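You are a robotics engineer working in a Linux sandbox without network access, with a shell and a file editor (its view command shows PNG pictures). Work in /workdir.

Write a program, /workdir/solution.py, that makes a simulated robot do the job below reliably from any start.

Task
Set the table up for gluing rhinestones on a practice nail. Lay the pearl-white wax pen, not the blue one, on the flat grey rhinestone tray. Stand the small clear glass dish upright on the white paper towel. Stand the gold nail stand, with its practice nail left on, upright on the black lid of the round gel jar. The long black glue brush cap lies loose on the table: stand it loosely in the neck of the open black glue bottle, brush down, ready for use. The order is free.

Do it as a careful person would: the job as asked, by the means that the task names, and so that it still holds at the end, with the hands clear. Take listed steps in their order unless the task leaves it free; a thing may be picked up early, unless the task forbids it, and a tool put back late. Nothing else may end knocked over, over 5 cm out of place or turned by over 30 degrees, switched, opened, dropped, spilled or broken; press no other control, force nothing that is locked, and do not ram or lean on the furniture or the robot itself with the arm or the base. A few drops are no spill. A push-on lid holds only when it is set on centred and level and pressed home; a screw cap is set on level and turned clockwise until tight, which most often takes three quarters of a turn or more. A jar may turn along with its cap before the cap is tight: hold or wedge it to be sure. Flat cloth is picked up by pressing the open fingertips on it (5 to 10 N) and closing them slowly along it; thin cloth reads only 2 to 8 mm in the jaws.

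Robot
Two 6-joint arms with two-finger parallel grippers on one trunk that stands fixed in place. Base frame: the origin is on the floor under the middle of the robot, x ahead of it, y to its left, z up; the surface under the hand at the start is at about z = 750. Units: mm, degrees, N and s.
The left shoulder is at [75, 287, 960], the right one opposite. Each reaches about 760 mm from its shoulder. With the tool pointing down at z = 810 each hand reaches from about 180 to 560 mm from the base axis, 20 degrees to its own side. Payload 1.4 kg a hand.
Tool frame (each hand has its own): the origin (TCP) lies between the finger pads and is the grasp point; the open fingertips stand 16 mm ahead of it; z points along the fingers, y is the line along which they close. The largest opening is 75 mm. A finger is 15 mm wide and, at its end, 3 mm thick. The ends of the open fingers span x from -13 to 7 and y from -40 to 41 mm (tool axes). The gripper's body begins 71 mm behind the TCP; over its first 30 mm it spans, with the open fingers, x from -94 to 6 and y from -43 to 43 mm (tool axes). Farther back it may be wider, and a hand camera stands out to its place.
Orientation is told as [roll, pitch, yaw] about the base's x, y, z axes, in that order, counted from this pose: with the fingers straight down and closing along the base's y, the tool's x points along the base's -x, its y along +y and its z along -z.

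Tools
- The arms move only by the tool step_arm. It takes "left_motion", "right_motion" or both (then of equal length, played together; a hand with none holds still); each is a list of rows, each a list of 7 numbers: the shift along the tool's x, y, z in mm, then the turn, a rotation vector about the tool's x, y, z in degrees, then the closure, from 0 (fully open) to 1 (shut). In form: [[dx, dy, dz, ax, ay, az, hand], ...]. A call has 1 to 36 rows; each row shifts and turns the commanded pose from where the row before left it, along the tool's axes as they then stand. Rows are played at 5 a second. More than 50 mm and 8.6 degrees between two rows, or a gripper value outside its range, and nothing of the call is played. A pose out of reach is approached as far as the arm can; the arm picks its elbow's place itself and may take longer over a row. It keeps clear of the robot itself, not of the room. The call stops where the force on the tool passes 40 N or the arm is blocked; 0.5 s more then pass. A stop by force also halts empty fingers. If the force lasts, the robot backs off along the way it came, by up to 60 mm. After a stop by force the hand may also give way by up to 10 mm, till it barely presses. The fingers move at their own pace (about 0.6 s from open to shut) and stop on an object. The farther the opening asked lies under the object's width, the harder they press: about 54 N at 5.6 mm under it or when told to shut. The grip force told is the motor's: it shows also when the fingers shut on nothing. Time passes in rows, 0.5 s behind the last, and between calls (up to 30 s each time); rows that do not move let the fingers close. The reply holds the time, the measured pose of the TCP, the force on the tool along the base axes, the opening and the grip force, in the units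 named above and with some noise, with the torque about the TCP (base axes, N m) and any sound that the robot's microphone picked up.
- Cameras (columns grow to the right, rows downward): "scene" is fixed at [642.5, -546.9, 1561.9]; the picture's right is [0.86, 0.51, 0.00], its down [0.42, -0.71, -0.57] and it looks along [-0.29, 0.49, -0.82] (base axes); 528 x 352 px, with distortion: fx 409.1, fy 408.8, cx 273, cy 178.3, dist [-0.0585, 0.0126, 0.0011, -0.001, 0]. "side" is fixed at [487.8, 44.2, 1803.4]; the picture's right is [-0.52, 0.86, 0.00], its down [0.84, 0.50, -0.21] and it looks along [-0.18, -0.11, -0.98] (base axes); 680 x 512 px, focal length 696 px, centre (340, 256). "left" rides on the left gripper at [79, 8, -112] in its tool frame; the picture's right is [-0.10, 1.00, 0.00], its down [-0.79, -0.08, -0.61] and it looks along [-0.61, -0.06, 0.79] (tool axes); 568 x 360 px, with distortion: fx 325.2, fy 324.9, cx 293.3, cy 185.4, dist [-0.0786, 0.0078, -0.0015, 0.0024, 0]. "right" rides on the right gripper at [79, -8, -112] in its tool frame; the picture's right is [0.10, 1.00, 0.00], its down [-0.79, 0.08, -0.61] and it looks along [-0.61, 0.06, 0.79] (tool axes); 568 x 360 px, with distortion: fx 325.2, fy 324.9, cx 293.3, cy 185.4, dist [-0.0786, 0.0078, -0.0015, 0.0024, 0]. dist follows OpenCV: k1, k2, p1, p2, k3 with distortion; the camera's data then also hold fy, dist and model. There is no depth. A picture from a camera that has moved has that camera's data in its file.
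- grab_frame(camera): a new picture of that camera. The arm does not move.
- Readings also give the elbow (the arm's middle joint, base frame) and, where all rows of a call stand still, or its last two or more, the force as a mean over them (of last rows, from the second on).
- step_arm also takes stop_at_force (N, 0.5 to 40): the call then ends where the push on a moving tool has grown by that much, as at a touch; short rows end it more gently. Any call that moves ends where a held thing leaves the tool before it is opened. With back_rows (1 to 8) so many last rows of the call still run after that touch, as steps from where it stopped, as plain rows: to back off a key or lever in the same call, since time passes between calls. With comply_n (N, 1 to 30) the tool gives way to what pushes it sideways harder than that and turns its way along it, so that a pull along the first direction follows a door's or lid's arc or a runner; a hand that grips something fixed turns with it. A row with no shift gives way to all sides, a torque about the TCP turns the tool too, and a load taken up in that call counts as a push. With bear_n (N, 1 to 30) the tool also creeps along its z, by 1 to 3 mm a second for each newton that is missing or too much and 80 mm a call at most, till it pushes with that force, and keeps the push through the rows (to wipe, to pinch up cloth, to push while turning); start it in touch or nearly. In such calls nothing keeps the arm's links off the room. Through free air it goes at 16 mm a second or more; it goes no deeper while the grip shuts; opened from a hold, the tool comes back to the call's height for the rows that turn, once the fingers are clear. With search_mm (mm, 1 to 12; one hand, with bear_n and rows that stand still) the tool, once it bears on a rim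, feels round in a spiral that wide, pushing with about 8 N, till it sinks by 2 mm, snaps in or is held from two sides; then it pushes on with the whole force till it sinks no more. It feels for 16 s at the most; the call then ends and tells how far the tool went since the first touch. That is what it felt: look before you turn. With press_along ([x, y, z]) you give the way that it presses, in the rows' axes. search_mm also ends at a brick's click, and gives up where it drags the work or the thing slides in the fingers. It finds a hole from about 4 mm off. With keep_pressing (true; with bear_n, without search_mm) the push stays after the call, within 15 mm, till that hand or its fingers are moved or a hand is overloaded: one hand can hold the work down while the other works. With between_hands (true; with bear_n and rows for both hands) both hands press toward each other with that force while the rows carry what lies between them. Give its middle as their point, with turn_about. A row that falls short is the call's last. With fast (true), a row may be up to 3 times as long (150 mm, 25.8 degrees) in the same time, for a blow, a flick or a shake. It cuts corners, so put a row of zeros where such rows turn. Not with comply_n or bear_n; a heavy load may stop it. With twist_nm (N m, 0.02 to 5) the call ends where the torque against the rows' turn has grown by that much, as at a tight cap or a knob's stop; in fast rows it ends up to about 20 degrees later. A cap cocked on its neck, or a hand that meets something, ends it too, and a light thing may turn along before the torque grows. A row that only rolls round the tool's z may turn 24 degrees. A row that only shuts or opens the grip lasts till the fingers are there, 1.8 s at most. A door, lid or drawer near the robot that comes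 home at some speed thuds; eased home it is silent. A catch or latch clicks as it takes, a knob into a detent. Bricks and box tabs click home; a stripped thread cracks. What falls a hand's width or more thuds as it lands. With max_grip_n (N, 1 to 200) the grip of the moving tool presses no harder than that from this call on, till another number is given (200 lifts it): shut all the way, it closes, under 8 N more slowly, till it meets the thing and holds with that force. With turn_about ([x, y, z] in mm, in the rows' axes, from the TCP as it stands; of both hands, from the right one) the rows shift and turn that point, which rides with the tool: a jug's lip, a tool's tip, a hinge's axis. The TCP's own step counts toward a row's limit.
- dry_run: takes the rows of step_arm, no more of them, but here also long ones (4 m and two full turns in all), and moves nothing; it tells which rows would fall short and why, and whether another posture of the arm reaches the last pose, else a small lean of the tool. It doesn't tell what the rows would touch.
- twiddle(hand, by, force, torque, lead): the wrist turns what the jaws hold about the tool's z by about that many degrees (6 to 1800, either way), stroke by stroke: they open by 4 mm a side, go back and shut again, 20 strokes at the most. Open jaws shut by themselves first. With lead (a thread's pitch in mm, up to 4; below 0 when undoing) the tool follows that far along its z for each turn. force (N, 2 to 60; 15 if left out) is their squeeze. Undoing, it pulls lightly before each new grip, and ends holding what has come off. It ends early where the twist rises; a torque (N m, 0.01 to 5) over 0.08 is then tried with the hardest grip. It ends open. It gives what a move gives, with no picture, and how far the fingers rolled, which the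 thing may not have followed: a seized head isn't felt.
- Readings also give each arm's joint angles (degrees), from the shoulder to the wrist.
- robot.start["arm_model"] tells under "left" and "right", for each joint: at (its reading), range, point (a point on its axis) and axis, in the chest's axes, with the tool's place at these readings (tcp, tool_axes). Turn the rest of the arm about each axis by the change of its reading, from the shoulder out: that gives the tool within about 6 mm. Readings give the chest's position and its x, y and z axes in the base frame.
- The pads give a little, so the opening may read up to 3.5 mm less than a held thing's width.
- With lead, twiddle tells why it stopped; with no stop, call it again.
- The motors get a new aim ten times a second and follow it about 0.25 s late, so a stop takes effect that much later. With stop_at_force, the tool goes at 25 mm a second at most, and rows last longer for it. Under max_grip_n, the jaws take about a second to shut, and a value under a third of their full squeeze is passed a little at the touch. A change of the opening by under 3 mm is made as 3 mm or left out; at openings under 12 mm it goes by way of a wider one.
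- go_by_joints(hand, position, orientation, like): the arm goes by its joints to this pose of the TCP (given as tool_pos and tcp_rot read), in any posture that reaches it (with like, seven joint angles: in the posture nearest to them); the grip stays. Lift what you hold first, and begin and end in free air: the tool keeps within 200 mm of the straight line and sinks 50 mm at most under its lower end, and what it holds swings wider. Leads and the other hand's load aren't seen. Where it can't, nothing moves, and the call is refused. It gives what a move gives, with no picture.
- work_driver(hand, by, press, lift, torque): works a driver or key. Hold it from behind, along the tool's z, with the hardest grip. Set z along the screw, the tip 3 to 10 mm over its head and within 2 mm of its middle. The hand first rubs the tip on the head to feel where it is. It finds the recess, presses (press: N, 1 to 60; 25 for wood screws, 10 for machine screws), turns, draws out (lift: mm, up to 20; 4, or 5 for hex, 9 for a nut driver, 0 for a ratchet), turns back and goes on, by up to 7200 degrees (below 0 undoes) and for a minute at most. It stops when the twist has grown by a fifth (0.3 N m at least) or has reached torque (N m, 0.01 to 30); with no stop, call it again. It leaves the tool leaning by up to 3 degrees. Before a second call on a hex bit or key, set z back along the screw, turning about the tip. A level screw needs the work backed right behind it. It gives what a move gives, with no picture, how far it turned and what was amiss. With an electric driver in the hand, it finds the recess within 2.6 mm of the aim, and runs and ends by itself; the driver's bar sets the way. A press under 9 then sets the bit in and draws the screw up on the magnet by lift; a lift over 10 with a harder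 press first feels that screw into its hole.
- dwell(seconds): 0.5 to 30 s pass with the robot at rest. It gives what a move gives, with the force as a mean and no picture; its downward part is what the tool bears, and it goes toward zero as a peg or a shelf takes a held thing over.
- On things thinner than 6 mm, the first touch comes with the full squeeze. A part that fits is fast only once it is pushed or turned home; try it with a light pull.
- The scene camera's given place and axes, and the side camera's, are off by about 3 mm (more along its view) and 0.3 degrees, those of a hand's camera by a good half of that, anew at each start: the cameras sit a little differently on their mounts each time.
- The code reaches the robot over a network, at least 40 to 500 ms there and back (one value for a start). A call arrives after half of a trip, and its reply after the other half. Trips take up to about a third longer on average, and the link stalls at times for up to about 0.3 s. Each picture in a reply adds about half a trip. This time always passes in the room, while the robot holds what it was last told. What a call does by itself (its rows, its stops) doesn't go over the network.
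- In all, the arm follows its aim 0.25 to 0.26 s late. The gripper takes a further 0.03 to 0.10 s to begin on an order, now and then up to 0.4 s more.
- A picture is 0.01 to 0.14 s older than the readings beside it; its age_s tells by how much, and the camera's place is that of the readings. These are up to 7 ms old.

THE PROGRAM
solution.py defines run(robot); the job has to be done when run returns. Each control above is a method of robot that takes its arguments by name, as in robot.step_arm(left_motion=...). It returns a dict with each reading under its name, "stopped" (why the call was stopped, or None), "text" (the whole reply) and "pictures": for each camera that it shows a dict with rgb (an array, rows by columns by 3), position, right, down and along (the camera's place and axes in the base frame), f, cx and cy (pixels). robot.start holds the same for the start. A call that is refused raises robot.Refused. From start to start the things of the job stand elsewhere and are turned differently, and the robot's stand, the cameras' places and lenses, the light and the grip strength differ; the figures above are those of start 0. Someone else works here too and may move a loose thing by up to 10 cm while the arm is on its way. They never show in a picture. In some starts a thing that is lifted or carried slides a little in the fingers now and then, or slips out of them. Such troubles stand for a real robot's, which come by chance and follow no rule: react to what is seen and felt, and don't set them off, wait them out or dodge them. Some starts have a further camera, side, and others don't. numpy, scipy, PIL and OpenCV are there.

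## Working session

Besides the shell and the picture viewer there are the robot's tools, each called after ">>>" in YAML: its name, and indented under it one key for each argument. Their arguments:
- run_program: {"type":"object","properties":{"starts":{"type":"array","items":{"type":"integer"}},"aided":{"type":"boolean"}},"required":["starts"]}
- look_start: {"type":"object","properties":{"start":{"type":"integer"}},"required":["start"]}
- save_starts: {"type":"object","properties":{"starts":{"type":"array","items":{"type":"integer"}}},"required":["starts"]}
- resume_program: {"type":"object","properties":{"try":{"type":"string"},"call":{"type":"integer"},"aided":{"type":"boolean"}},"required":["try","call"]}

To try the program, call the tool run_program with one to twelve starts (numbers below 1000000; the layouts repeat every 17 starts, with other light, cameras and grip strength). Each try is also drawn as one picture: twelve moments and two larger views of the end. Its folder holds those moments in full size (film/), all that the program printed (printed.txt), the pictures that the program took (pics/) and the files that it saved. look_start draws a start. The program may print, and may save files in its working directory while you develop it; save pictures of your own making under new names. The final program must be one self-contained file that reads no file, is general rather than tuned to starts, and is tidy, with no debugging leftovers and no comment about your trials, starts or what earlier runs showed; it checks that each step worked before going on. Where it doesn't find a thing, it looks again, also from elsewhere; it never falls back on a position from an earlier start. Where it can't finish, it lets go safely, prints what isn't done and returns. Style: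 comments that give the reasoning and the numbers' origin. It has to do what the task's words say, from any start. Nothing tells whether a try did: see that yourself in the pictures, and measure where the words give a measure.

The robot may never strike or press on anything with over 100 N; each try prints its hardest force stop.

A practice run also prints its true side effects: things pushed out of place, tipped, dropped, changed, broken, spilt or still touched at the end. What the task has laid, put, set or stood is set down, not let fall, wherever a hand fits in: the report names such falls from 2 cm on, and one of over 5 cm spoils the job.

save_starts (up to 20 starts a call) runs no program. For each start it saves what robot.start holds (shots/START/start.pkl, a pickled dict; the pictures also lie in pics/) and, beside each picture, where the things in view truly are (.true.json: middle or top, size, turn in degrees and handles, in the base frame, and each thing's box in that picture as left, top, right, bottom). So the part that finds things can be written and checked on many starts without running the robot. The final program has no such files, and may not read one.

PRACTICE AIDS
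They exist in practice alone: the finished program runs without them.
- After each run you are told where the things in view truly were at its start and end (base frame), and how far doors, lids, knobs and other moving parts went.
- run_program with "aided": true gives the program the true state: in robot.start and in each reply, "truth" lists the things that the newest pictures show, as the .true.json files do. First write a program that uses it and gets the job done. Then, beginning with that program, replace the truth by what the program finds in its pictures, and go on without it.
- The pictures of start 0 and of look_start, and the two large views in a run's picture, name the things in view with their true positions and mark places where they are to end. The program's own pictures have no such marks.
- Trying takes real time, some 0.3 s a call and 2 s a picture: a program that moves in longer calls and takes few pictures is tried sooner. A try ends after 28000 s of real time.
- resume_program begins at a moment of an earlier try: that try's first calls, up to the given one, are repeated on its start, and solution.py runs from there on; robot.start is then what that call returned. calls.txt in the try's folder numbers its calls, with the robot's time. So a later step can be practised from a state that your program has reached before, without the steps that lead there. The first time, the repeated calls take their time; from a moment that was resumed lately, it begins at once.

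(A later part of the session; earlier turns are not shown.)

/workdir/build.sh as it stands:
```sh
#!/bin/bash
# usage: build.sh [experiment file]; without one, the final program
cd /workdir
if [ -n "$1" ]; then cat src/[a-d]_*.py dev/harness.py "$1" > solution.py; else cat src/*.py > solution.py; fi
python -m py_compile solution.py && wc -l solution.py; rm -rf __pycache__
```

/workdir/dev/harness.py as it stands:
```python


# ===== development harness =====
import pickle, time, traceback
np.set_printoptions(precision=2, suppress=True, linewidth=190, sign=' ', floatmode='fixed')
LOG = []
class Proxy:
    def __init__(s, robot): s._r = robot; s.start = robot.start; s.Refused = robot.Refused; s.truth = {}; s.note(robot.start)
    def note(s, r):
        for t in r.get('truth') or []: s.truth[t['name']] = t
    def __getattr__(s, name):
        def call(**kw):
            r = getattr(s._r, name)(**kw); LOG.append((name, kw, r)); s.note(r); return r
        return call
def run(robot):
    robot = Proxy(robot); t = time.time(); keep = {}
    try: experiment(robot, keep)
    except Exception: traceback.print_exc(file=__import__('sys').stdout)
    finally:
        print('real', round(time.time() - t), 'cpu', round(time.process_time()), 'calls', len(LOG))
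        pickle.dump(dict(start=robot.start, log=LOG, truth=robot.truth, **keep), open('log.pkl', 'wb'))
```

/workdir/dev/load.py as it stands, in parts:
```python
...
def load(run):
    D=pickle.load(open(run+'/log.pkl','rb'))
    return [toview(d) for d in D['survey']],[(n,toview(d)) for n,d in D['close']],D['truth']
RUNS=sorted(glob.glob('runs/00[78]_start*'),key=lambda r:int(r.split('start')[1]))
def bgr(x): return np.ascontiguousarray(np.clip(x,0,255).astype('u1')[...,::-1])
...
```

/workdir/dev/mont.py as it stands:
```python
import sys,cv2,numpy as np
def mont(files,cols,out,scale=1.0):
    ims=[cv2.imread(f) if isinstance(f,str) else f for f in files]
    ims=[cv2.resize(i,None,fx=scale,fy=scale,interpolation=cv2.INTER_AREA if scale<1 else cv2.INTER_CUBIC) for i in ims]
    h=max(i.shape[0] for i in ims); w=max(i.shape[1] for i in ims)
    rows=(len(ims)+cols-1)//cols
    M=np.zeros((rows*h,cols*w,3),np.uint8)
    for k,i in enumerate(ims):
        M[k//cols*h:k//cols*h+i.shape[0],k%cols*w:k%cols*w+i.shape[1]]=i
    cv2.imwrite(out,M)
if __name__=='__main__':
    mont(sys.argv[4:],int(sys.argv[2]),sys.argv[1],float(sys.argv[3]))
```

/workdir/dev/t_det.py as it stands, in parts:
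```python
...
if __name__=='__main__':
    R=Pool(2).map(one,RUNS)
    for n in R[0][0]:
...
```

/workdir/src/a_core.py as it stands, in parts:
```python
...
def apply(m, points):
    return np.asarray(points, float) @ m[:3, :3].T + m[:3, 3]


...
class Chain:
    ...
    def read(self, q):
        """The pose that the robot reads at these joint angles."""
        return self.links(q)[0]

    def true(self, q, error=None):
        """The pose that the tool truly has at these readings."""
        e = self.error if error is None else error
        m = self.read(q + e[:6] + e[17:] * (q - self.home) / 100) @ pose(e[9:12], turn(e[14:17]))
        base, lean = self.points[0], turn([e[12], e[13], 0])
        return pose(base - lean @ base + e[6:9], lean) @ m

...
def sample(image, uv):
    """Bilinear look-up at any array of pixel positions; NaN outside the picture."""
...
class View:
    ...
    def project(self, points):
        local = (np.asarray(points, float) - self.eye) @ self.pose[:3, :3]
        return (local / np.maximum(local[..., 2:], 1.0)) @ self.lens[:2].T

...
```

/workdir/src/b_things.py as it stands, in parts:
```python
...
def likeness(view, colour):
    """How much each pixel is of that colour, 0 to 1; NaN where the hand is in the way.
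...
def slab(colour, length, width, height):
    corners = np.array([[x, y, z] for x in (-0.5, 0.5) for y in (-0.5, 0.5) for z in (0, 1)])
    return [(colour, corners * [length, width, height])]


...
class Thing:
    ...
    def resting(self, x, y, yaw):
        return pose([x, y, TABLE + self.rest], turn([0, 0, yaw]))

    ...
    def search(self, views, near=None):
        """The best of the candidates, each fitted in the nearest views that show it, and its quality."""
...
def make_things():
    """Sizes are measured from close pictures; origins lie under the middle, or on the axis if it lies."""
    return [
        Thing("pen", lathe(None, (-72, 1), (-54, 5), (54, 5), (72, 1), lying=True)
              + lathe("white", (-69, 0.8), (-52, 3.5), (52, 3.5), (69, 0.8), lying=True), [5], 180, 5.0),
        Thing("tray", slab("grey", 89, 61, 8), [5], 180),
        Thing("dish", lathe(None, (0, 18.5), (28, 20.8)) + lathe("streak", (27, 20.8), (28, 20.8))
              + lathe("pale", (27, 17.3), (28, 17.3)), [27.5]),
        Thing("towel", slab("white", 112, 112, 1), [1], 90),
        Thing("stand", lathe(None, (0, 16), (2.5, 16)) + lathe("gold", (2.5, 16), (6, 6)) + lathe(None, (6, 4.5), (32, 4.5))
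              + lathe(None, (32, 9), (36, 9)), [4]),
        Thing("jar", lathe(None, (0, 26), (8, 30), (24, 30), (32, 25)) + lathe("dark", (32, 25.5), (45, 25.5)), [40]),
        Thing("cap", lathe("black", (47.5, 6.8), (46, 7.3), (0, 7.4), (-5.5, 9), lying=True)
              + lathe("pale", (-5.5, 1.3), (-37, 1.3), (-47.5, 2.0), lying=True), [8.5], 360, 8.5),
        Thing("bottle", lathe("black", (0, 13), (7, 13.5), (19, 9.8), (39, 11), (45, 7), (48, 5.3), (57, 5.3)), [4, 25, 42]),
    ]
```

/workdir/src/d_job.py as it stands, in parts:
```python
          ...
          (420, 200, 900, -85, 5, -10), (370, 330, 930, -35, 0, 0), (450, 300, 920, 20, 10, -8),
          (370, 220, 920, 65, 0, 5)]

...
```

```bash
cd /workdir; python - <<'E'
import pickle,glob,json,numpy as np
for s in range(17):
    T={}
    for f in glob.glob(f'shots/{s}/pics/*.true.json'):
        for t in json.load(open(f))['things']: T[t['name']]=t
    def p(n,y=False):
        if n not in T: return ' --- '
        t=T[n]; return f"({t['centre'][0]:.0f},{t['centre'][1]:.0f}"+(f",{t.get('yaw',0):.0f}" if y else '')+")"
    print(s,'pen',p('pearl wax pen',1),'tray',p('rhinestone tray',1),'dish',p('dappen dish'),'towel',p('paper towel'),'stand',p('gold nail stand'),'jar',p('gel jar lid'),'cap',p('glue brush cap',1),'bot',p('nail glue bottle'),'prim',p('primer bottle'),'blue',p('blue wax pen',1),'liner',p('liner brush',1),'hp',p('handpiece cradle',1))
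E
python - <<'E'
import re
s=open('/workdir/src/d_job.py').read()
s=s.replace("""(370, 220, 920, 65, 0, 5)]""","""(370, 220, 920, 65, 0, 5), (330, 420, 920, 45, 5, 0)]""")
open('/workdir/src/d_job.py','w').write(s)
s=open('/workdir/src/b_things.py').read()
s=s.replace("""slab("white", 112, 112, 1), [1], 90)""","""slab("white", 120, 110, 1), [1], 180)""")
open('/workdir/src/b_things.py','w').write(s)
E
./build.sh dev/e2.py
```

```text
0 pen (299,-76,-68) tray (399,86,-100) dish (353,312) towel (519,111) stand (450,-370) jar (496,-234) cap (418,-70,90) bot (497,-60) prim (383,-275) blue (383,-294,-173) liner (424,-219,23) hp (315,200,90)
1 pen (238,8,-101) tray (339,161,-92) dish (375,293) towel (469,160) stand (400,-320) jar (446,-184) cap (367,-20,90) bot (428,-69) prim (333,-225) blue (333,-244,-173) liner (374,-169,23) hp (265,250,90)
2 pen (343,60,13) tray (380,170,90) dish (424,299) towel (519,160) stand (450,-320) jar (496,-184) cap (417,-20,90) bot (359,-73) prim (383,-225) blue (383,-244,-173) liner (424,-169,23) hp (315,250,90)
3 pen (428,31,174) tray (379,147,81) dish (338,377) towel (519,160) stand (450,-320) jar (496,-184) cap (417,-20,90) bot (472,-76) prim (383,-225) blue (383,-244,-173) liner (424,-169,23) hp (315,250,90)
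4 pen (397,3,178) tray (394,97,-108) dish (385,194) towel (519,110) stand (450,-370) jar (496,-234) cap (417,-70,90) bot (470,-141) prim (383,-275) blue (383,-294,-173) liner (424,-219,23) hp (315,200,90)
5 pen (476,117,168) tray (430,220,90) dish (447,313) towel (569,211) stand (500,-270) jar (546,-134) cap (467,30,90) bot (387,2) prim (433,-175) blue  ---  liner (474,-119,23) hp (365,300,90)
6 pen (336,24,103) tray (380,170,90) dish (436,280) towel (519,161) stand (450,-320) jar (496,-184) cap (418,-20,90) bot (406,-98) prim (383,-225) blue (383,-244,-173) liner (424,-169,23) hp (315,250,90)
7 pen (431,60,176) tray (394,132,92) dish (313,375) towel (519,161) stand (450,-320) jar (496,-184) cap (418,-20,90) bot (391,-69) prim (383,-225) blue (383,-244,-173) liner (424,-169,23) hp (315,250,90)
8 pen (306,-109,-90) tray (383,144,-96) dish (305,316) towel (519,111) stand (450,-370) jar (496,-234) cap (418,-70,90) bot (427,-141) prim (383,-275) blue (383,-294,-173) liner (424,-219,23) hp (315,200,90)
9 pen (242,-17,102) tray (324,107,177) dish (300,444) towel (469,210) stand (400,-270) jar (446,-134) cap (367,30,90) bot (455,-24) prim (333,-175) blue  ---  liner (374,-119,23) hp (265,300,90)
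10 pen (342,-89,-12) tray (376,110,162) dish (344,399) towel (519,161) stand (450,-320) jar (496,-184) cap (418,-20,90) bot (477,-102) prim (383,-225) blue (383,-244,-173) liner (424,-169,23) hp (315,250,90)
11 pen (385,-17,8) tray (448,139,106) dish (471,227) towel (569,110) stand (500,-370) jar (546,-234) cap (467,-70,90) bot (511,-141) prim (433,-275) blue (433,-294,-173) liner (474,-219,23) hp (365,200,90)
12 pen (388,47,155) tray (399,157,-95) dish (423,295) towel (519,160) stand (450,-320) jar (496,-184) cap (417,-20,90) bot (418,-75) prim (383,-225) blue (383,-244,-173) liner (424,-169,23) hp (315,250,90)
13 pen (348,71,-175) tray (380,170,90) dish (422,319) towel (519,161) stand (450,-320) jar (496,-184) cap (418,-20,90) bot (482,-92) prim (383,-225) blue (383,-244,-173) liner (424,-169,23) hp  --- 
14 pen (310,23,56) tray (380,170,90) dish (396,252) towel (519,161) stand (450,-320) jar (496,-184) cap (418,-20,90) bot (492,-72) prim (383,-225) blue (383,-244,-173) liner (424,-169,23) hp (315,250,90)
15 pen (400,101,-159) tray (452,215,84) dish (439,365) towel (569,211) stand (500,-270) jar (546,-134) cap (467,30,90) bot (547,-30) prim (433,-175) blue (433,-194,-173) liner (474,-119,23) hp (365,300,90)
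16 pen (412,48,171) tray (396,159,-69) dish (431,302) towel (519,161) stand (450,-320) jar (496,-184) cap (418,-20,90) bot (496,-74) prim (383,-225) blue (383,-244,-173) liner (424,-169,23) hp (315,250,90)
808 solution.py
```

>>> run_program:
  starts: [17,27,28,29,30,31,32,33]
  aided: true

```text
start 17: the program ran to its end; ended at 159 s after 64 calls; force stops 0; side effects: none; picture: runs/008_start17/film.png
truly, at the start (base frame, mm): pearl wax pen middle [299.0, -76.0, 755.0], turned -68.0 degrees; rhinestone tray middle [399.0, 86.0, 754.0], turned -100.0 degrees; dappen dish middle [353.0, 312.0, 764.0], turned -31.0 degrees; paper towel middle [519.0, 111.0, 751.0], its own corners [[556.0, 181.0, 750.0], [556.0, 181.0, 751.0], [591.0, 77.0, 751.0], [591.0, 77.0, 750.0]], 53% lying open; gold nail stand middle [450.0, -370.0, 768.0], turned 90.0 degrees; gel jar lid middle [496.0, -234.0, 789.0], turned 90.0 degrees; glue brush cap middle [418.0, -70.0, 759.0], turned 90.0 degrees; nail glue bottle middle [497.0, -60.0, 778.0], turned 126.0 degrees; primer brush cap middle [383.0, -275.0, 787.0], turned 98.0 degrees; nail drill handpiece middle [315.0, 197.0, 766.0], turned 90.0 degrees; handpiece cradle middle [315.0, 200.0, 761.0], turned 90.0 degrees; primer bottle middle [383.0, -275.0, 774.0], turned 98.0 degrees; cotton swab middle [336.0, -279.0, 752.0], turned -168.0 degrees; liner brush middle [424.0, -219.0, 755.0], turned 23.0 degrees; sanding band middle [315.0, 281.0, 766.0], turned to -0.0 degrees (shut 0.0, open 360.0); blue wax pen middle [383.0, -294.0, 756.0], turned -173.0 degrees
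truly, at the end (base frame, mm): pearl wax pen middle [299.0, -76.0, 755.0], turned -68.0 degrees; rhinestone tray middle [399.0, 86.0, 754.0], turned -100.0 degrees; dappen dish middle [353.0, 312.0, 764.0], turned -31.0 degrees; paper towel middle [519.0, 111.0, 751.0], its own corners [[556.0, 181.0, 750.0], [556.0, 181.0, 751.0], [591.0, 77.0, 751.0], [591.0, 77.0, 750.0]], 53% lying open; gold nail stand middle [450.0, -370.0, 768.0], turned 90.0 degrees; gel jar lid middle [496.0, -234.0, 789.0], turned 90.0 degrees; glue brush cap middle [418.0, -70.0, 759.0], turned 90.0 degrees; nail glue bottle middle [497.0, -60.0, 778.0], turned 126.0 degrees; sanding band middle [315.0, 281.0, 766.0], turned to -0.0 degrees (shut 0.0, open 360.0); primer brush cap middle [383.0, -275.0, 787.0], turned 98.0 degrees; cherry brush cap middle [415.0, 335.0, 789.0], turned 76.0 degrees; cotton swab middle [336.0, -279.0, 752.0], turned -168.0 degrees; direction slider middle [353.0, -490.0, 825.0], slid to 0.0 (shut 0.0, open 14.0); rose brush cap middle [423.0, 385.0, 789.0], turned 84.0 degrees; primer bottle middle [383.0, -275.0, 774.0], turned 98.0 degrees; blue wax pen middle [383.0, -294.0, 756.0], turned -173.0 degrees
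truly, parts that move: sanding band turns from 0 (shut) to 360 (open) degrees: -0 at the start, -0 to -0 on the way, -0 at the end; direction slider slides from 0 (shut) to 14 (open) mm: 0 at the start, 0 to 0 on the way, 0 at the end; drill power switch turns from -13 (shut) to 13 (open) degrees: -13 at the start, -13 to -13 on the way, -13 at the end; speed dial turns from 0 (shut) to 270 (open) degrees: 0 at the start, 0 to 0 on the way, 0 at the end; rhinestone box lid turns from 0 (shut) to 115 (open) degrees: -0 at the start, -0 to -0 on the way, -0 at the end
views 22 ties 83
drift [ 0.08  0.26  0.60  0.16  1.14  0.27  0.44  0.35  0.73]
real 236 cpu 55 calls 64

start 27: the program ran to its end; ended at 157 s after 64 calls; force stops 0; side effects: none; picture: runs/008_start27/film.png
truly, at the start (base frame, mm): pearl wax pen middle [342.0, -89.0, 755.0], turned -12.0 degrees; rhinestone tray middle [376.0, 110.0, 754.0], turned 162.0 degrees; dappen dish middle [344.0, 399.0, 764.0], turned -7.0 degrees; paper towel middle [519.0, 160.0, 751.0], its own corners [[556.0, 231.0, 750.0], [556.0, 231.0, 751.0], [591.0, 127.0, 751.0], [591.0, 127.0, 750.0]], 53% lying open; gold nail stand middle [450.0, -320.0, 768.0], turned 90.0 degrees; gel jar lid middle [496.0, -184.0, 789.0], turned 90.0 degrees; glue brush cap middle [417.0, -20.0, 759.0], turned 90.0 degrees; nail glue bottle middle [477.0, -102.0, 778.0], turned 55.0 degrees; nail drill handpiece middle [315.0, 247.0, 766.0], turned 90.0 degrees; handpiece cradle middle [315.0, 250.0, 761.0], turned 90.0 degrees; primer brush cap middle [383.0, -225.0, 787.0], turned 98.0 degrees; sanding band middle [315.0, 331.0, 766.0], turned to -0.0 degrees (shut 0.0, open 360.0); cotton swab middle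 [336.0, -229.0, 752.0], turned -168.0 degrees; primer bottle middle [383.0, -225.0, 774.0], turned 98.0 degrees; liner brush middle [424.0, -169.0, 755.0], turned 23.0 degrees; blue wax pen middle [383.0, -244.0, 756.0], turned -173.0 degrees
truly, at the end (base frame, mm): pearl wax pen middle [342.0, -89.0, 755.0], turned -12.0 degrees; rhinestone tray middle [376.0, 110.0, 754.0], turned 162.0 degrees; dappen dish middle [344.0, 399.0, 764.0], turned -7.0 degrees; paper towel middle [519.0, 160.0, 751.0], its own corners [[556.0, 231.0, 750.0], [556.0, 231.0, 751.0], [591.0, 127.0, 751.0], [591.0, 127.0, 750.0]], 53% lying open; gold nail stand middle [450.0, -320.0, 768.0], turned 90.0 degrees; gel jar lid middle [496.0, -184.0, 789.0], turned 90.0 degrees; glue brush cap middle [417.0, -20.0, 759.0], turned 90.0 degrees; nail glue bottle middle [477.0, -102.0, 778.0], turned 55.0 degrees; sanding band middle [315.0, 331.0, 766.0], turned to -0.0 degrees (shut 0.0, open 360.0); direction slider middle [353.0, -440.0, 825.0], slid to 0.0 (shut 0.0, open 14.0); nail drill handpiece middle [315.0, 247.0, 766.0], turned 90.0 degrees; handpiece cradle middle [315.0, 250.0, 761.0], turned 90.0 degrees; drill power switch middle [393.0, -432.0, 822.0], turned to -13.0 degrees (shut -13.0, open 13.0); cherry brush cap middle [415.0, 385.0, 789.0], turned 76.0 degrees; primer brush cap middle [383.0, -225.0, 787.0], turned 98.0 degrees; cotton swab middle [336.0, -229.0, 752.0], turned -168.0 degrees
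truly, parts that move: sanding band turns from 0 (shut) to 360 (open) degrees: -0 at the start, -0 to -0 on the way, -0 at the end; direction slider slides from 0 (shut) to 14 (open) mm: 0 at the start, 0 to 0 on the way, 0 at the end; drill power switch turns from -13 (shut) to 13 (open) degrees: -13 at the start, -13 to -13 on the way, -13 at the end; speed dial turns from 0 (shut) to 270 (open) degrees: 0 at the start, 0 to 0 on the way, 0 at the end
views 22 ties 86
drift [ 0.09  0.49  0.26  0.49  0.90  0.34  0.45  0.39  0.24]
real 233 cpu 51 calls 64

start 28: the program ran to its end; ended at 173 s after 64 calls; force stops 0; side effects: none; picture: runs/008_start28/film.png
truly, at the start (base frame, mm): pearl wax pen middle [385.0, -17.0, 755.0], turned 8.0 degrees; rhinestone tray middle [448.0, 139.0, 754.0], turned 106.0 degrees; dappen dish middle [471.0, 227.0, 764.0], turned 87.0 degrees; paper towel middle [569.0, 111.0, 751.0], its own corners [[606.0, 181.0, 750.0], [606.0, 181.0, 751.0], [641.0, 77.0, 751.0], [641.0, 77.0, 750.0]], 53% lying open; gold nail stand middle [500.0, -370.0, 768.0], turned 90.0 degrees; gel jar lid middle [546.0, -234.0, 789.0], turned 90.0 degrees; glue brush cap middle [468.0, -70.0, 759.0], turned 90.0 degrees; nail glue bottle middle [511.0, -141.0, 778.0], turned -145.0 degrees; primer brush cap middle [433.0, -275.0, 787.0], turned 98.0 degrees; cotton swab middle [386.0, -279.0, 752.0], turned -168.0 degrees; primer bottle middle [433.0, -275.0, 774.0], turned 98.0 degrees; liner brush middle [474.0, -219.0, 755.0], turned 23.0 degrees; nail drill handpiece middle [365.0, 197.0, 766.0], turned 90.0 degrees; blue wax pen middle [433.0, -294.0, 756.0], turned -173.0 degrees; handpiece cradle middle [365.0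, 200.0, 761.0], turned 90.0 degrees; coiled cord middle [305.0, -189.0, 678.0]
truly, at the end (base frame, mm): pearl wax pen middle [385.0, -17.0, 755.0], turned 8.0 degrees; rhinestone tray middle [448.0, 139.0, 754.0], turned 106.0 degrees; dappen dish middle [471.0, 227.0, 764.0], turned 87.0 degrees; paper towel middle [569.0, 111.0, 751.0], its own corners [[606.0, 181.0, 750.0], [606.0, 181.0, 751.0], [641.0, 77.0, 751.0], [641.0, 77.0, 750.0]], 53% lying open; gold nail stand middle [500.0, -370.0, 768.0], turned 90.0 degrees; gel jar lid middle [546.0, -234.0, 789.0], turned 90.0 degrees; glue brush cap middle [468.0, -70.0, 759.0], turned 90.0 degrees; nail glue bottle middle [511.0, -141.0, 778.0], turned -145.0 degrees; sanding band middle [365.0, 281.0, 766.0], turned to -0.0 degrees (shut 0.0, open 360.0); primer brush cap middle [433.0, -275.0, 787.0], turned 98.0 degrees; cotton swab middle [386.0, -279.0, 752.0], turned -168.0 degrees; direction slider middle [403.0, -490.0, 825.0], slid to 0.0 (shut 0.0, open 14.0); nail drill handpiece middle [365.0, 197.0, 766.0], turned 90.0 degrees; handpiece cradle middle [365.0, 200.0, 761.0], turned 90.0 degrees; cherry brush cap middle [465.0, 335.0, 789.0], turned 76.0 degrees; primer bottle middle [433.0, -275.0, 774.0], turned 98.0 degrees
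truly, parts that move: sanding band turns from 0 (shut) to 360 (open) degrees: -0 at the start, -0 to -0 on the way, -0 at the end; direction slider slides from 0 (shut) to 14 (open) mm: 0 at the start, 0 to 0 on the way, 0 at the end; drill power switch turns from -13 (shut) to 13 (open) degrees: -13 at the start, -13 to -13 on the way, -13 at the end; clamp lamp switch turns from -13 (shut) to 13 (open) degrees: 13 at the start, 13 to 13 on the way, 13 at the end; speed dial turns from 0 (shut) to 270 (open) degrees: 0 at the start, 0 to 0 on the way, 0 at the end
views 22 ties 86
drift [ 0.19  0.37  0.42  0.70  0.62  0.47  0.60  0.48  0.75]
real 230 cpu 51 calls 64

start 29: the program ran to its end; ended at 157 s after 64 calls; force stops 0; side effects: none; picture: runs/008_start29/film.png
truly, at the start (base frame, mm): pearl wax pen middle [388.0, 47.0, 755.0], turned 155.0 degrees; rhinestone tray middle [399.0, 157.0, 754.0], turned -95.0 degrees; dappen dish middle [423.0, 295.0, 764.0], turned -64.0 degrees; paper towel middle [519.0, 160.0, 751.0], its own corners [[556.0, 231.0, 750.0], [556.0, 231.0, 751.0], [591.0, 127.0, 751.0], [591.0, 127.0, 750.0]], 53% lying open; gold nail stand middle [450.0, -320.0, 768.0], turned 90.0 degrees; gel jar lid middle [496.0, -184.0, 789.0], turned 90.0 degrees; glue brush cap middle [417.0, -20.0, 759.0], turned 90.0 degrees; nail glue bottle middle [418.0, -75.0, 778.0], turned 98.0 degrees; primer brush cap middle [383.0, -225.0, 787.0], turned 98.0 degrees; cotton swab middle [336.0, -229.0, 752.0], turned -168.0 degrees; primer bottle middle [383.0, -225.0, 774.0], turned 98.0 degrees; nail drill handpiece middle [315.0, 247.0, 766.0], turned 90.0 degrees; liner brush middle [424.0, -169.0, 755.0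], turned 23.0 degrees; handpiece cradle middle [315.0, 250.0, 761.0], turned 90.0 degrees; blue wax pen middle [383.0, -244.0, 756.0], turned -173.0 degrees; coiled cord middle [255.0, -139.0, 678.0]
truly, at the end (base frame, mm): pearl wax pen middle [388.0, 47.0, 755.0], turned 155.0 degrees; rhinestone tray middle [399.0, 157.0, 754.0], turned -95.0 degrees; dappen dish middle [423.0, 295.0, 764.0], turned -64.0 degrees; paper towel middle [519.0, 160.0, 751.0], its own corners [[556.0, 231.0, 750.0], [556.0, 231.0, 751.0], [591.0, 127.0, 751.0], [591.0, 127.0, 750.0]], 53% lying open; gold nail stand middle [450.0, -320.0, 768.0], turned 90.0 degrees; gel jar lid middle [496.0, -184.0, 789.0], turned 90.0 degrees; glue brush cap middle [417.0, -20.0, 759.0], turned 90.0 degrees; nail glue bottle middle [418.0, -75.0, 778.0], turned 98.0 degrees; sanding band middle [315.0, 331.0, 766.0], turned to -0.0 degrees (shut 0.0, open 360.0); direction slider middle [353.0, -440.0, 825.0], slid to 0.0 (shut 0.0, open 14.0); nail drill handpiece middle [315.0, 247.0, 766.0], turned 90.0 degrees; primer brush cap middle [383.0, -225.0, 787.0], turned 98.0 degrees; handpiece cradle middle [315.0, 250.0, 761.0], turned 90.0 degrees; drill power switch middle [393.0, -432.0, 822.0], turned to -13.0 degrees (shut -13.0, open 13.0); cherry brush cap middle [415.0, 385.0, 789.0], turned 76.0 degrees; cotton swab middle [336.0, -229.0, 752.0], turned -168.0 degrees
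truly, parts that move: sanding band turns from 0 (shut) to 360 (open) degrees: -0 at the start, -0 to -0 on the way, -0 at the end; direction slider slides from 0 (shut) to 14 (open) mm: 0 at the start, 0 to 0 on the way, 0 at the end; drill power switch turns from -13 (shut) to 13 (open) degrees: -13 at the start, -13 to -13 on the way, -13 at the end; speed dial turns from 0 (shut) to 270 (open) degrees: 0 at the start, 0 to 0 on the way, 0 at the end
views 22 ties 82
drift [ 0.14  0.66  0.44  0.32  0.37  0.13  0.46  0.40  0.39]
real 230 cpu 51 calls 64

start 30: the program ran to its end; ended at 145 s after 64 calls; force stops 0; side effects: none; picture: runs/008_start30/film.png
truly, at the start (base frame, mm): pearl wax pen middle [348.0, 71.0, 755.0], turned -175.0 degrees; rhinestone tray middle [380.0, 170.0, 754.0], turned 90.0 degrees; dappen dish middle [422.0, 319.0, 764.0], turned -80.0 degrees; paper towel middle [519.0, 160.0, 751.0], its own corners [[556.0, 231.0, 750.0], [556.0, 231.0, 751.0], [591.0, 127.0, 751.0], [591.0, 127.0, 750.0]], 53% lying open; gold nail stand middle [450.0, -320.0, 768.0], turned 90.0 degrees; gel jar lid middle [496.0, -184.0, 789.0], turned 90.0 degrees; glue brush cap middle [417.0, -20.0, 759.0], turned 90.0 degrees; nail glue bottle middle [482.0, -92.0, 778.0], turned 17.0 degrees; primer brush cap middle [383.0, -225.0, 787.0], turned 98.0 degrees; nail drill handpiece middle [315.0, 247.0, 766.0], turned 90.0 degrees; cotton swab middle [336.0, -229.0, 752.0], turned -168.0 degrees; primer bottle middle [383.0, -225.0, 774.0], turned 98.0 degrees; liner brush middle [424.0, -169.0, 755.0], turned 23.0 degrees; handpiece cradle middle [315.0, 250.0, 761.0], turned 90.0 degrees; blue wax pen middle [383.0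, -244.0, 756.0], turned -173.0 degrees; coiled cord middle [255.0, -139.0, 678.0]
truly, at the end (base frame, mm): pearl wax pen middle [348.0, 71.0, 755.0], turned -175.0 degrees; rhinestone tray middle [380.0, 170.0, 754.0], turned 90.0 degrees; dappen dish middle [422.0, 319.0, 764.0], turned -80.0 degrees; paper towel middle [519.0, 160.0, 751.0], its own corners [[556.0, 231.0, 750.0], [556.0, 231.0, 751.0], [591.0, 127.0, 751.0], [591.0, 127.0, 750.0]], 53% lying open; gold nail stand middle [450.0, -320.0, 768.0], turned 90.0 degrees; gel jar lid middle [496.0, -184.0, 789.0], turned 90.0 degrees; glue brush cap middle [417.0, -20.0, 759.0], turned 90.0 degrees; nail glue bottle middle [482.0, -92.0, 778.0], turned 17.0 degrees; sanding band middle [315.0, 331.0, 766.0], turned to -0.0 degrees (shut 0.0, open 360.0); direction slider middle [353.0, -440.0, 825.0], slid to 0.0 (shut 0.0, open 14.0); nail drill handpiece middle [315.0, 247.0, 766.0], turned 90.0 degrees; handpiece cradle middle [315.0, 250.0, 761.0], turned 90.0 degrees; drill power switch middle [393.0, -432.0, 822.0], turned to -13.0 degrees (shut -13.0, open 13.0); cherry brush cap middle [415.0, 385.0, 789.0], turned 76.0 degrees; primer brush cap middle [383.0, -225.0, 787.0], turned 98.0 degrees; cotton swab middle [336.0, -229.0, 752.0], turned -168.0 degrees
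truly, parts that move: sanding band turns from 0 (shut) to 360 (open) degrees: -0 at the start, -0 to -0 on the way, -0 at the end; direction slider slides from 0 (shut) to 14 (open) mm: 0 at the start, 0 to 0 on the way, 0 at the end; drill power switch turns from -13 (shut) to 13 (open) degrees: -13 at the start, -13 to -13 on the way, -13 at the end; speed dial turns from 0 (shut) to 270 (open) degrees: 0 at the start, 0 to 0 on the way, 0 at the end
views 22 ties 83
drift [ 0.10  0.71  0.39  0.32  1.34  0.25  0.16  0.41  0.47]
real 229 cpu 52 calls 64

start 31: the program ran to its end; ended at 163 s after 64 calls; force stops 0; side effects: none; picture: runs/008_start31/film.png
truly, at the start (base frame, mm): pearl wax pen middle [310.0, 23.0, 755.0], turned 56.0 degrees; rhinestone tray middle [380.0, 170.0, 754.0], turned 90.0 degrees; dappen dish middle [396.0, 252.0, 764.0], turned 6.0 degrees; paper towel middle [519.0, 161.0, 751.0], its own corners [[556.0, 231.0, 750.0], [556.0, 231.0, 751.0], [591.0, 127.0, 751.0], [591.0, 127.0, 750.0]], 53% lying open; gold nail stand middle [450.0, -320.0, 768.0], turned 90.0 degrees; gel jar lid middle [496.0, -184.0, 789.0], turned 90.0 degrees; glue brush cap middle [418.0, -20.0, 759.0], turned 90.0 degrees; nail glue bottle middle [492.0, -72.0, 778.0], turned 63.0 degrees; primer brush cap middle [383.0, -225.0, 787.0], turned 98.0 degrees; nail drill handpiece middle [315.0, 247.0, 766.0], turned 90.0 degrees; handpiece cradle middle [315.0, 250.0, 761.0], turned 90.0 degrees; cotton swab middle [336.0, -229.0, 752.0], turned -168.0 degrees; primer bottle middle [383.0, -225.0, 774.0], turned 98.0 degrees; liner brush middle [424.0, -169.0, 755.0], turned 23.0 degrees; blue wax pen middle [383.0,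 -244.0, 756.0], turned -173.0 degrees; coiled cord middle [255.0, -139.0, 678.0]
truly, at the end (base frame, mm): pearl wax pen middle [310.0, 23.0, 755.0], turned 56.0 degrees; rhinestone tray middle [380.0, 170.0, 754.0], turned 90.0 degrees; dappen dish middle [396.0, 252.0, 764.0], turned 6.0 degrees; paper towel middle [519.0, 161.0, 751.0], its own corners [[556.0, 231.0, 750.0], [556.0, 231.0, 751.0], [591.0, 127.0, 751.0], [591.0, 127.0, 750.0]], 53% lying open; gold nail stand middle [450.0, -320.0, 768.0], turned 90.0 degrees; gel jar lid middle [496.0, -184.0, 789.0], turned 90.0 degrees; glue brush cap middle [418.0, -20.0, 759.0], turned 90.0 degrees; nail glue bottle middle [492.0, -72.0, 778.0], turned 63.0 degrees; sanding band middle [315.0, 331.0, 766.0], turned to -0.0 degrees (shut 0.0, open 360.0); direction slider middle [353.0, -440.0, 825.0], slid to 0.0 (shut 0.0, open 14.0); nail drill handpiece middle [315.0, 247.0, 766.0], turned 90.0 degrees; drill power switch middle [394.0, -432.0, 822.0], turned to -13.0 degrees (shut -13.0, open 13.0); handpiece cradle middle [315.0, 250.0, 761.0], turned 90.0 degrees; cherry brush cap middle [415.0, 385.0, 789.0], turned 76.0 degrees; primer brush cap middle [383.0, -225.0, 787.0], turned 98.0 degrees; cotton swab middle [336.0, -229.0, 752.0], turned -168.0 degrees
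truly, parts that move: sanding band turns from 0 (shut) to 360 (open) degrees: -0 at the start, -0 to -0 on the way, -0 at the end; direction slider slides from 0 (shut) to 14 (open) mm: 0 at the start, 0 to 0 on the way, 0 at the end; drill power switch turns from -13 (shut) to 13 (open) degrees: -13 at the start, -13 to -13 on the way, -13 at the end; speed dial turns from 0 (shut) to 270 (open) degrees: 0 at the start, 0 to 0 on the way, 0 at the end
views 22 ties 84
drift [ 0.10  0.12  0.33  0.46  1.71  0.22  0.56  0.48  0.58]
real 233 cpu 54 calls 64

start 32: the program ran to its end; ended at 142 s after 64 calls; force stops 0; side effects: none; picture: runs/008_start32/film.png
truly, at the start (base frame, mm): pearl wax pen middle [400.0, 101.0, 755.0], turned -159.0 degrees; rhinestone tray middle [452.0, 215.0, 754.0], turned 84.0 degrees; dappen dish middle [439.0, 365.0, 764.0], turned 149.0 degrees; paper towel middle [569.0, 211.0, 751.0], its own corners [[606.0, 281.0, 750.0], [606.0, 281.0, 751.0], [641.0, 177.0, 751.0], [641.0, 177.0, 750.0]], 53% lying open; gold nail stand middle [500.0, -270.0, 768.0], turned 90.0 degrees; gel jar lid middle [546.0, -134.0, 789.0], turned 90.0 degrees; glue brush cap middle [467.0, 30.0, 759.0], turned 90.0 degrees; nail glue bottle middle [547.0, -30.0, 778.0], turned -74.0 degrees; primer brush cap middle [433.0, -175.0, 787.0], turned 98.0 degrees; nail drill handpiece middle [365.0, 297.0, 766.0], turned 90.0 degrees; handpiece cradle middle [365.0, 300.0, 761.0], turned 90.0 degrees; cotton swab middle [386.0, -179.0, 752.0], turned -168.0 degrees; primer bottle middle [433.0, -175.0, 774.0], turned 98.0 degrees; liner brush middle [474.0, -119.0, 755.0], turned 23.0 degrees; blue wax pen middle [433.0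, -194.0, 756.0], turned -173.0 degrees; coiled cord middle [305.0, -89.0, 678.0]
truly, at the end (base frame, mm): pearl wax pen middle [400.0, 101.0, 755.0], turned -159.0 degrees; rhinestone tray middle [452.0, 215.0, 754.0], turned 84.0 degrees; dappen dish middle [439.0, 365.0, 764.0], turned 149.0 degrees; paper towel middle [569.0, 211.0, 751.0], its own corners [[606.0, 281.0, 750.0], [606.0, 281.0, 751.0], [641.0, 177.0, 751.0], [641.0, 177.0, 750.0]], 53% lying open; gold nail stand middle [500.0, -270.0, 768.0], turned 90.0 degrees; gel jar lid middle [546.0, -134.0, 789.0], turned 90.0 degrees; glue brush cap middle [467.0, 30.0, 759.0], turned 90.0 degrees; nail glue bottle middle [547.0, -30.0, 778.0], turned -74.0 degrees; direction slider middle [403.0, -390.0, 825.0], slid to 0.0 (shut 0.0, open 14.0); nail drill handpiece middle [365.0, 297.0, 766.0], turned 90.0 degrees; sanding band middle [365.0, 381.0, 766.0], turned to -0.0 degrees (shut 0.0, open 360.0); handpiece cradle middle [365.0, 300.0, 761.0], turned 90.0 degrees; drill power switch middle [443.0, -382.0, 822.0], turned to -13.0 degrees (shut -13.0, open 13.0); speed dial middle [442.0, -441.0, 826.0], turned to 0.0 degrees (shut 0.0, open 270.0); nail drill control box middle [425.0, -420.0, 785.0], turned 90.0 degrees; cherry brush cap middle [465.0, 435.0, 789.0], turned 76.0 degrees
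truly, parts that move: sanding band turns from 0 (shut) to 360 (open) degrees: -0 at the start, -0 to -0 on the way, -0 at the end; direction slider slides from 0 (shut) to 14 (open) mm: 0 at the start, 0 to 0 on the way, 0 at the end; drill power switch turns from -13 (shut) to 13 (open) degrees: -13 at the start, -13 to -13 on the way, -13 at the end; speed dial turns from 0 (shut) to 270 (open) degrees: 0 at the start, 0 to 0 on the way, 0 at the end; rhinestone box lid turns from 0 (shut) to 115 (open) degrees: -0 at the start, -0 to -0 on the way, -0 at the end
views 22 ties 82
drift [ 0.20  0.59  0.46  0.84  0.51  0.21  0.48  0.43  0.84]
real 225 cpu 51 calls 64

start 33: the program ran to its end; ended at 168 s after 64 calls; force stops 0; side effects: none; picture: runs/008_start33/film.png
truly, at the start (base frame, mm): pearl wax pen middle [412.0, 48.0, 755.0], turned 171.0 degrees; rhinestone tray middle [396.0, 159.0, 754.0], turned -69.0 degrees; dappen dish middle [431.0, 302.0, 764.0], turned -161.0 degrees; paper towel middle [519.0, 160.0, 751.0], its own corners [[556.0, 231.0, 750.0], [556.0, 231.0, 751.0], [591.0, 127.0, 751.0], [591.0, 127.0, 750.0]], 53% lying open; gold nail stand middle [450.0, -320.0, 768.0], turned 90.0 degrees; gel jar lid middle [496.0, -184.0, 789.0], turned 90.0 degrees; glue brush cap middle [417.0, -20.0, 759.0], turned 90.0 degrees; nail glue bottle middle [496.0, -74.0, 778.0], turned 53.0 degrees; primer brush cap middle [383.0, -225.0, 787.0], turned 98.0 degrees; nail drill handpiece middle [315.0, 247.0, 766.0], turned 90.0 degrees; primer bottle middle [383.0, -225.0, 774.0], turned 98.0 degrees; handpiece cradle middle [315.0, 250.0, 761.0], turned 90.0 degrees; cotton swab middle [336.0, -229.0, 752.0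], turned -168.0 degrees; liner brush middle [424.0, -169.0, 755.0], turned 23.0 degrees; blue wax pen middle [383.0, -244.0, 756.0], turned -173.0 degrees; sanding band middle [315.0, 331.0, 766.0], turned to -0.0 degrees (shut 0.0, open 360.0)
truly, at the end (base frame, mm): pearl wax pen middle [412.0, 48.0, 755.0], turned 171.0 degrees; rhinestone tray middle [396.0, 159.0, 754.0], turned -69.0 degrees; dappen dish middle [431.0, 302.0, 764.0], turned -161.0 degrees; paper towel middle [519.0, 160.0, 751.0], its own corners [[556.0, 231.0, 750.0], [556.0, 231.0, 751.0], [591.0, 127.0, 751.0], [591.0, 127.0, 750.0]], 53% lying open; gold nail stand middle [450.0, -320.0, 768.0], turned 90.0 degrees; gel jar lid middle [496.0, -184.0, 789.0], turned 90.0 degrees; glue brush cap middle [417.0, -20.0, 759.0], turned 90.0 degrees; nail glue bottle middle [496.0, -74.0, 778.0], turned 53.0 degrees; sanding band middle [315.0, 331.0, 766.0], turned to -0.0 degrees (shut 0.0, open 360.0); direction slider middle [353.0, -440.0, 825.0], slid to 0.0 (shut 0.0, open 14.0); nail drill handpiece middle [315.0, 247.0, 766.0], turned 90.0 degrees; drill power switch middle [393.0, -432.0, 822.0], turned to -13.0 degrees (shut -13.0, open 13.0); handpiece cradle middle [315.0, 250.0, 761.0], turned 90.0 degrees; primer brush cap middle [383.0, -225.0, 787.0], turned 98.0 degrees; cherry brush cap middle [415.0, 385.0, 789.0], turned 76.0 degrees; cotton swab middle [336.0, -229.0, 752.0], turned -168.0 degrees
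truly, parts that move: sanding band turns from 0 (shut) to 360 (open) degrees: -0 at the start, -0 to -0 on the way, -0 at the end; direction slider slides from 0 (shut) to 14 (open) mm: 0 at the start, 0 to 0 on the way, 0 at the end; drill power switch turns from -13 (shut) to 13 (open) degrees: -13 at the start, -13 to -13 on the way, -13 at the end; speed dial turns from 0 (shut) to 270 (open) degrees: 0 at the start, 0 to 0 on the way, 0 at the end
views 22 ties 83
drift [ 0.10  0.47  0.24  0.41  0.81  0.10  0.34  0.55  0.18]
real 234 cpu 51 calls 64
```

```bash
cd /workdir; sed -i "s#R=Pool(2).map(one,RUNS)#R=Pool(2).map(one,[r for r in RUNS if os.environ.get('SET','') in r])#" dev/t_det.py; SET=008 timeout 560 python dev/t_det.py
```

```text
pen
   t17 [ 4.21 -5.90] q 0.57 false 0.31 at [-31.00 154.00] close [-0.13 -0.02  0.60] 3.6s
   t27 [ 9.89  1.12] q 0.67 false 0.29 at [-28.00 152.00] close [-0.47 -0.15  0.78] 3.6s
   t28 [ 10.22   9.13] q 0.56 false 0.32 at [-34.00 155.00] close [ 0.91 -0.27  0.73] 3.4s
   t29 [-3.89 -2.86] q 0.51 false 0.27 at [-32.00 144.00] close [-0.37 -0.35  0.61] 3.5s
   t30 [-2.94  7.00] q 0.62 false 0.31 at [-37.00 154.00] close [-0.39 -0.39  0.70] 3.4s
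   t31 None q 0.00 false 0.58 at [-132.00  358.00] close [] 3.5s
   t32 [-1.57 -3.35] q 0.72 false 0.33 at [-30.00 146.00] close [ 0.29  0.13  0.72] 3.3s
   t33 [-4.61  1.66] q 0.66 false 0.31 at [-31.00 150.00] close [-0.30 -0.32  0.71] 3.4s
tray
   t17 [-0.16  4.34] q 0.77 false 0.21 at [ 211.00  650.00] close [-0.75  0.41  0.75] 2.1s
   t27 [ 2.08  1.00] q 0.75 false 0.21 at [ 213.00  648.00] close [-0.39  0.74  0.74] 2.1s
   t28 [ 4.19  6.64] q 0.72 false 0.17 at [ -4.00 614.00] close [-1.10  0.28  0.77] 2.0s
   t29 [-0.40 -5.61] q 0.73 false 0.22 at [ 211.00  636.00] close [-0.53  0.60  0.75] 1.9s
   t30 [ 0.75  5.78] q 0.75 false 0.19 at [  50.00  151.00] close [-0.51  0.22  0.74] 2.1s
   t31 [ 1.57  5.02] q 0.72 false 0.24 at [ 213.00  648.00] close [-0.33  0.18  0.77] 2.1s
   t32 [ 3.28 -1.79] q 0.76 false 0.19 at [-46.00 637.00] close [-0.74  0.08  0.76] 2.1s
   t33 [-0.71  0.21] q 0.76 false 0.21 at [-13.00 621.00] close [-0.66  0.47  0.76] 2.2s
dish
   t17 [-1.39  4.70] q 0.59 false 0.30 at [ 251.00  548.00] close [ 0.06 -0.22  0.63] 0.7s
   t27 [-0.40  0.77] q 0.56 false 0.32 at [-42.00 804.00] close [ 0.17 -0.08  0.63] 0.8s
   t28 [ 3.42  6.72] q 0.45 false 0.36 at [ 189.00  856.00] close [ 0.00  0.00  0.57] 0.7s
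   t29 [-1.22 -5.11] q 0.45 false 0.35 at [ 184.00  834.00] close [-0.11  0.08  0.59] 0.7s
   t30 [ 0.65  6.10] q 0.43 false 0.45 at [ 183.00  853.00] close [ 0.09 -0.25  0.57] 0.8s
   t31 [ 0.51  5.55] q 0.36 false 0.37 at [ 191.00  836.00] close [-0.16 -0.24  0.52] 0.7s
   t32 [ 1.58 -1.52] q 0.52 false 0.35 at [ 191.00  828.00] close [-0.18 -0.05  0.62] 0.6s
   t33 [-2.00  0.46] q 0.43 false 0.31 at [-43.00 803.00] close [-0.12 -0.16  0.58] 0.8s
towel
   t17 [-3.37  3.42] q 0.80 false 0.43 at [  91.00  493.00] close [-0.09 -0.15  0.85] 2.1s
   t27 [-1.63  1.95] q 0.74 false 0.46 at [  83.00  488.00] close [-0.14 -0.11  0.81] 2.3s
   t28 [ 0.29  4.01] q 0.76 false 0.35 at [ 107.00  497.00] close [-0.04 -0.08  0.83] 1.9s
   t29 [-3.56 -5.63] q 0.61 false 0.21 at [ 215.00  633.00] close [ 0.10 -0.28  0.70] 2.3s
   t30 [-2.87  4.80] q 0.70 false 0.25 at [ 220.00  637.00] close [ 0.05 -0.46  0.70] 2.1s
   t31 [-1.51  4.32] q 0.68 false 0.43 at [  82.00  490.00] close [-0.13 -0.12  0.81] 2.3s
   t32 [ 0.03 -3.11] q 0.73 false 0.38 at [  96.00  487.00] close [-0.35  0.28  0.81] 2.1s
   t33 [-4.10  0.32] q 0.76 false 0.39 at [  91.00  489.00] close [ 0.11 -0.01  0.80] 2.5s
stand
   t17 [-1.73  5.42] q 0.74 false 0.06 at [  51.00  315.00] close [ 0.17 -0.66  0.71] 0.5s
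   t27 [ 2.94  2.46] q 0.72 false 0.09 at [  32.00  222.00] close [ 0.04 -0.08  0.67] 0.5s
   t28 [-3.37  5.69] q 0.78 false 0.08 at [  17.00  240.00] close [ 0.38 -0.42  0.68] 0.5s
   t29 [-2.84 -4.79] q 0.68 false 0.07 at [-32.00 244.00] close [ 0.17 -0.40  0.65] 0.6s
   t30 [-4.46  5.51] q 0.67 false 0.09 at [  33.00  235.00] close [-0.05 -0.37  0.65] 0.5s
   t31 [ 1.35  5.59] q 0.69 false 0.06 at [  46.00  253.00] close [ 0.20 -0.48  0.66] 0.5s
   t32 [ 2.27 -1.31] q 0.78 false 0.07 at [  63.00  238.00] close [ 0.29 -0.47  0.71] 0.6s
   t33 [-0.83  0.84] q 0.72 false 0.05 at [  47.00  248.00] close [ 0.13 -0.41  0.67] 0.6s
jar
   t17 [-1.25  4.60] q 0.47 false 0.34 at [  37.00  312.00] close [ 0.08 -0.14  0.74] 0.6s
   t27 [ 2.10  2.38] q 0.55 false 0.35 at [  22.00  220.00] close [ 0.26  0.22  0.57] 0.6s
   t28 [-1.70  5.02] q 0.39 false 0.38 at [   3.00  229.00] close [ 0.56  0.06  0.65] 0.6s
   t29 [-2.55 -5.48] q 0.61 false 0.32 at [-43.00 828.00] close [ 0.52  0.23  0.70] 0.7s
   t30 [-3.69  5.06] q 0.56 false 0.33 at [  23.00  232.00] close [ 0.18 -0.01  0.60] 0.6s
   t31 [ 0.76  5.34] q 0.56 false 0.25 at [  68.00  729.00] close [ 0.16  0.16  0.50] 0.6s
   t32 [ 1.77 -2.43] q 0.54 false 0.33 at [-40.00 825.00] close [ 0.55  0.34  0.20] 0.6s
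   t33 [-1.36  0.50] q 0.58 false 0.33 at [  36.00  245.00] close [ 0.29  0.19  0.64] 0.7s
cap
   t17 [-2.26  4.16] q 0.51 false 0.16 at [-16.00 878.00] close [-0.18  0.15  0.64] 6.0s
   t27 [ 1.54  1.81] q 0.56 false 0.18 at [-89.00 227.00] close [ 0.09  0.01  0.67] 5.5s
   t28 [-0.56  6.08] q 0.64 false 0.20 at [-91.00 361.00] close [-0.36 -0.11  0.65] 5.6s
   t29 [-1.84 -5.35] q 0.56 false 0.19 at [-98.00 375.00] close [-0.22 -0.09  0.67] 5.4s
   t30 [-2.28  5.48] q 0.55 false 0.17 at [-92.00 396.00] close [ 0.13 -0.28  0.66] 5.1s
   t31 [-0.21  4.83] q 0.57 false 0.19 at [-140.00  345.00] close [-0.12  0.10  0.68] 5.2s
   t32 [ 2.14 -2.12] q 0.62 false 0.19 at [-86.00 372.00] close [-0.39  0.01  0.61] 5.5s
   t33 [-1.36  0.19] q 0.56 false 0.17 at [-29.00 364.00] close [ 0.15 -0.17  0.67] 5.5s
bottle
   t17 [-1.07  4.37] q 0.77 false 0.38 at [-66.00  98.00] close [ 0.07  0.05  0.75  0.16  0.25  0.77] 0.9s
   t27 [ 2.38  2.47] q 0.77 false 0.33 at [-63.00  94.00] close [ 0.15  0.15  0.73 -0.15  0.06  0.80] 0.9s
   t28 [ 0.09  5.63] q 0.77 false 0.37 at [-67.00 100.00] close [-0.05 -0.15  0.75  0.03  0.07  0.77] 0.9s
   t29 [-1.36 -5.18] q 0.74 false 0.35 at [-68.00  88.00] close [ 0.15 -0.20  0.71  0.16 -0.00  0.76] 0.8s
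   t30 [-2.40  5.02] q 0.75 false 0.34 at [-69.00  98.00] close [ 0.47  0.41  0.71  0.13  0.17  0.78] 0.8s
   t31 [ 1.14  5.31] q 0.76 false 0.34 at [-63.00  95.00] close [ 0.10  0.19  0.76  0.23  0.25  0.78] 0.9s
   t32 [ 2.62 -2.14] q 0.72 false 0.35 at [-62.00  91.00] close [-0.05  0.23  0.75 -0.45  0.16  0.77] 0.8s
   t33 [-0.96  0.56] q 0.74 false 0.37 at [-65.00  91.00] close [-0.14  0.18  0.74  0.09  0.16  0.78] 0.9s
```

```bash
cd /workdir; cat > dev/v4.py <<'E'
exec(open('/workdir/dev/load.py').read())
ims=[]
th={t.name:t for t in make_things()}
for run in [r for r in RUNS if r[-2:] in('31','28','27','17')]:
    S,C,T=load(run)
    off=th['stand'].search(S)[0][0][:2,3]-T['gold nail stand']['centre'][:2]
    for n,v in C:
        if n=='pearl wax pen':
            t=T[n]; at=th['pen'].resting(*(np.array(t['centre'][:2])+off),t['yaw'])
            # rectified strip
            s,w=np.meshgrid(np.arange(-90,90,0.2),np.arange(-15,15,0.2))
            P=apply(at,np.dstack([s,w,0*s]))
            a=np.nan_to_num(sample(v.rgb.astype('f4'),v.project(P)))
            b=np.nan_to_num(sample(likeness(v,'white'),v.project(P)))*255
            ims+=[bgr(a),bgr(np.dstack([b]*3))]
mont(ims,1,'v/a.png')
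E
python dev/v4.py
```

```text
(no output)
```

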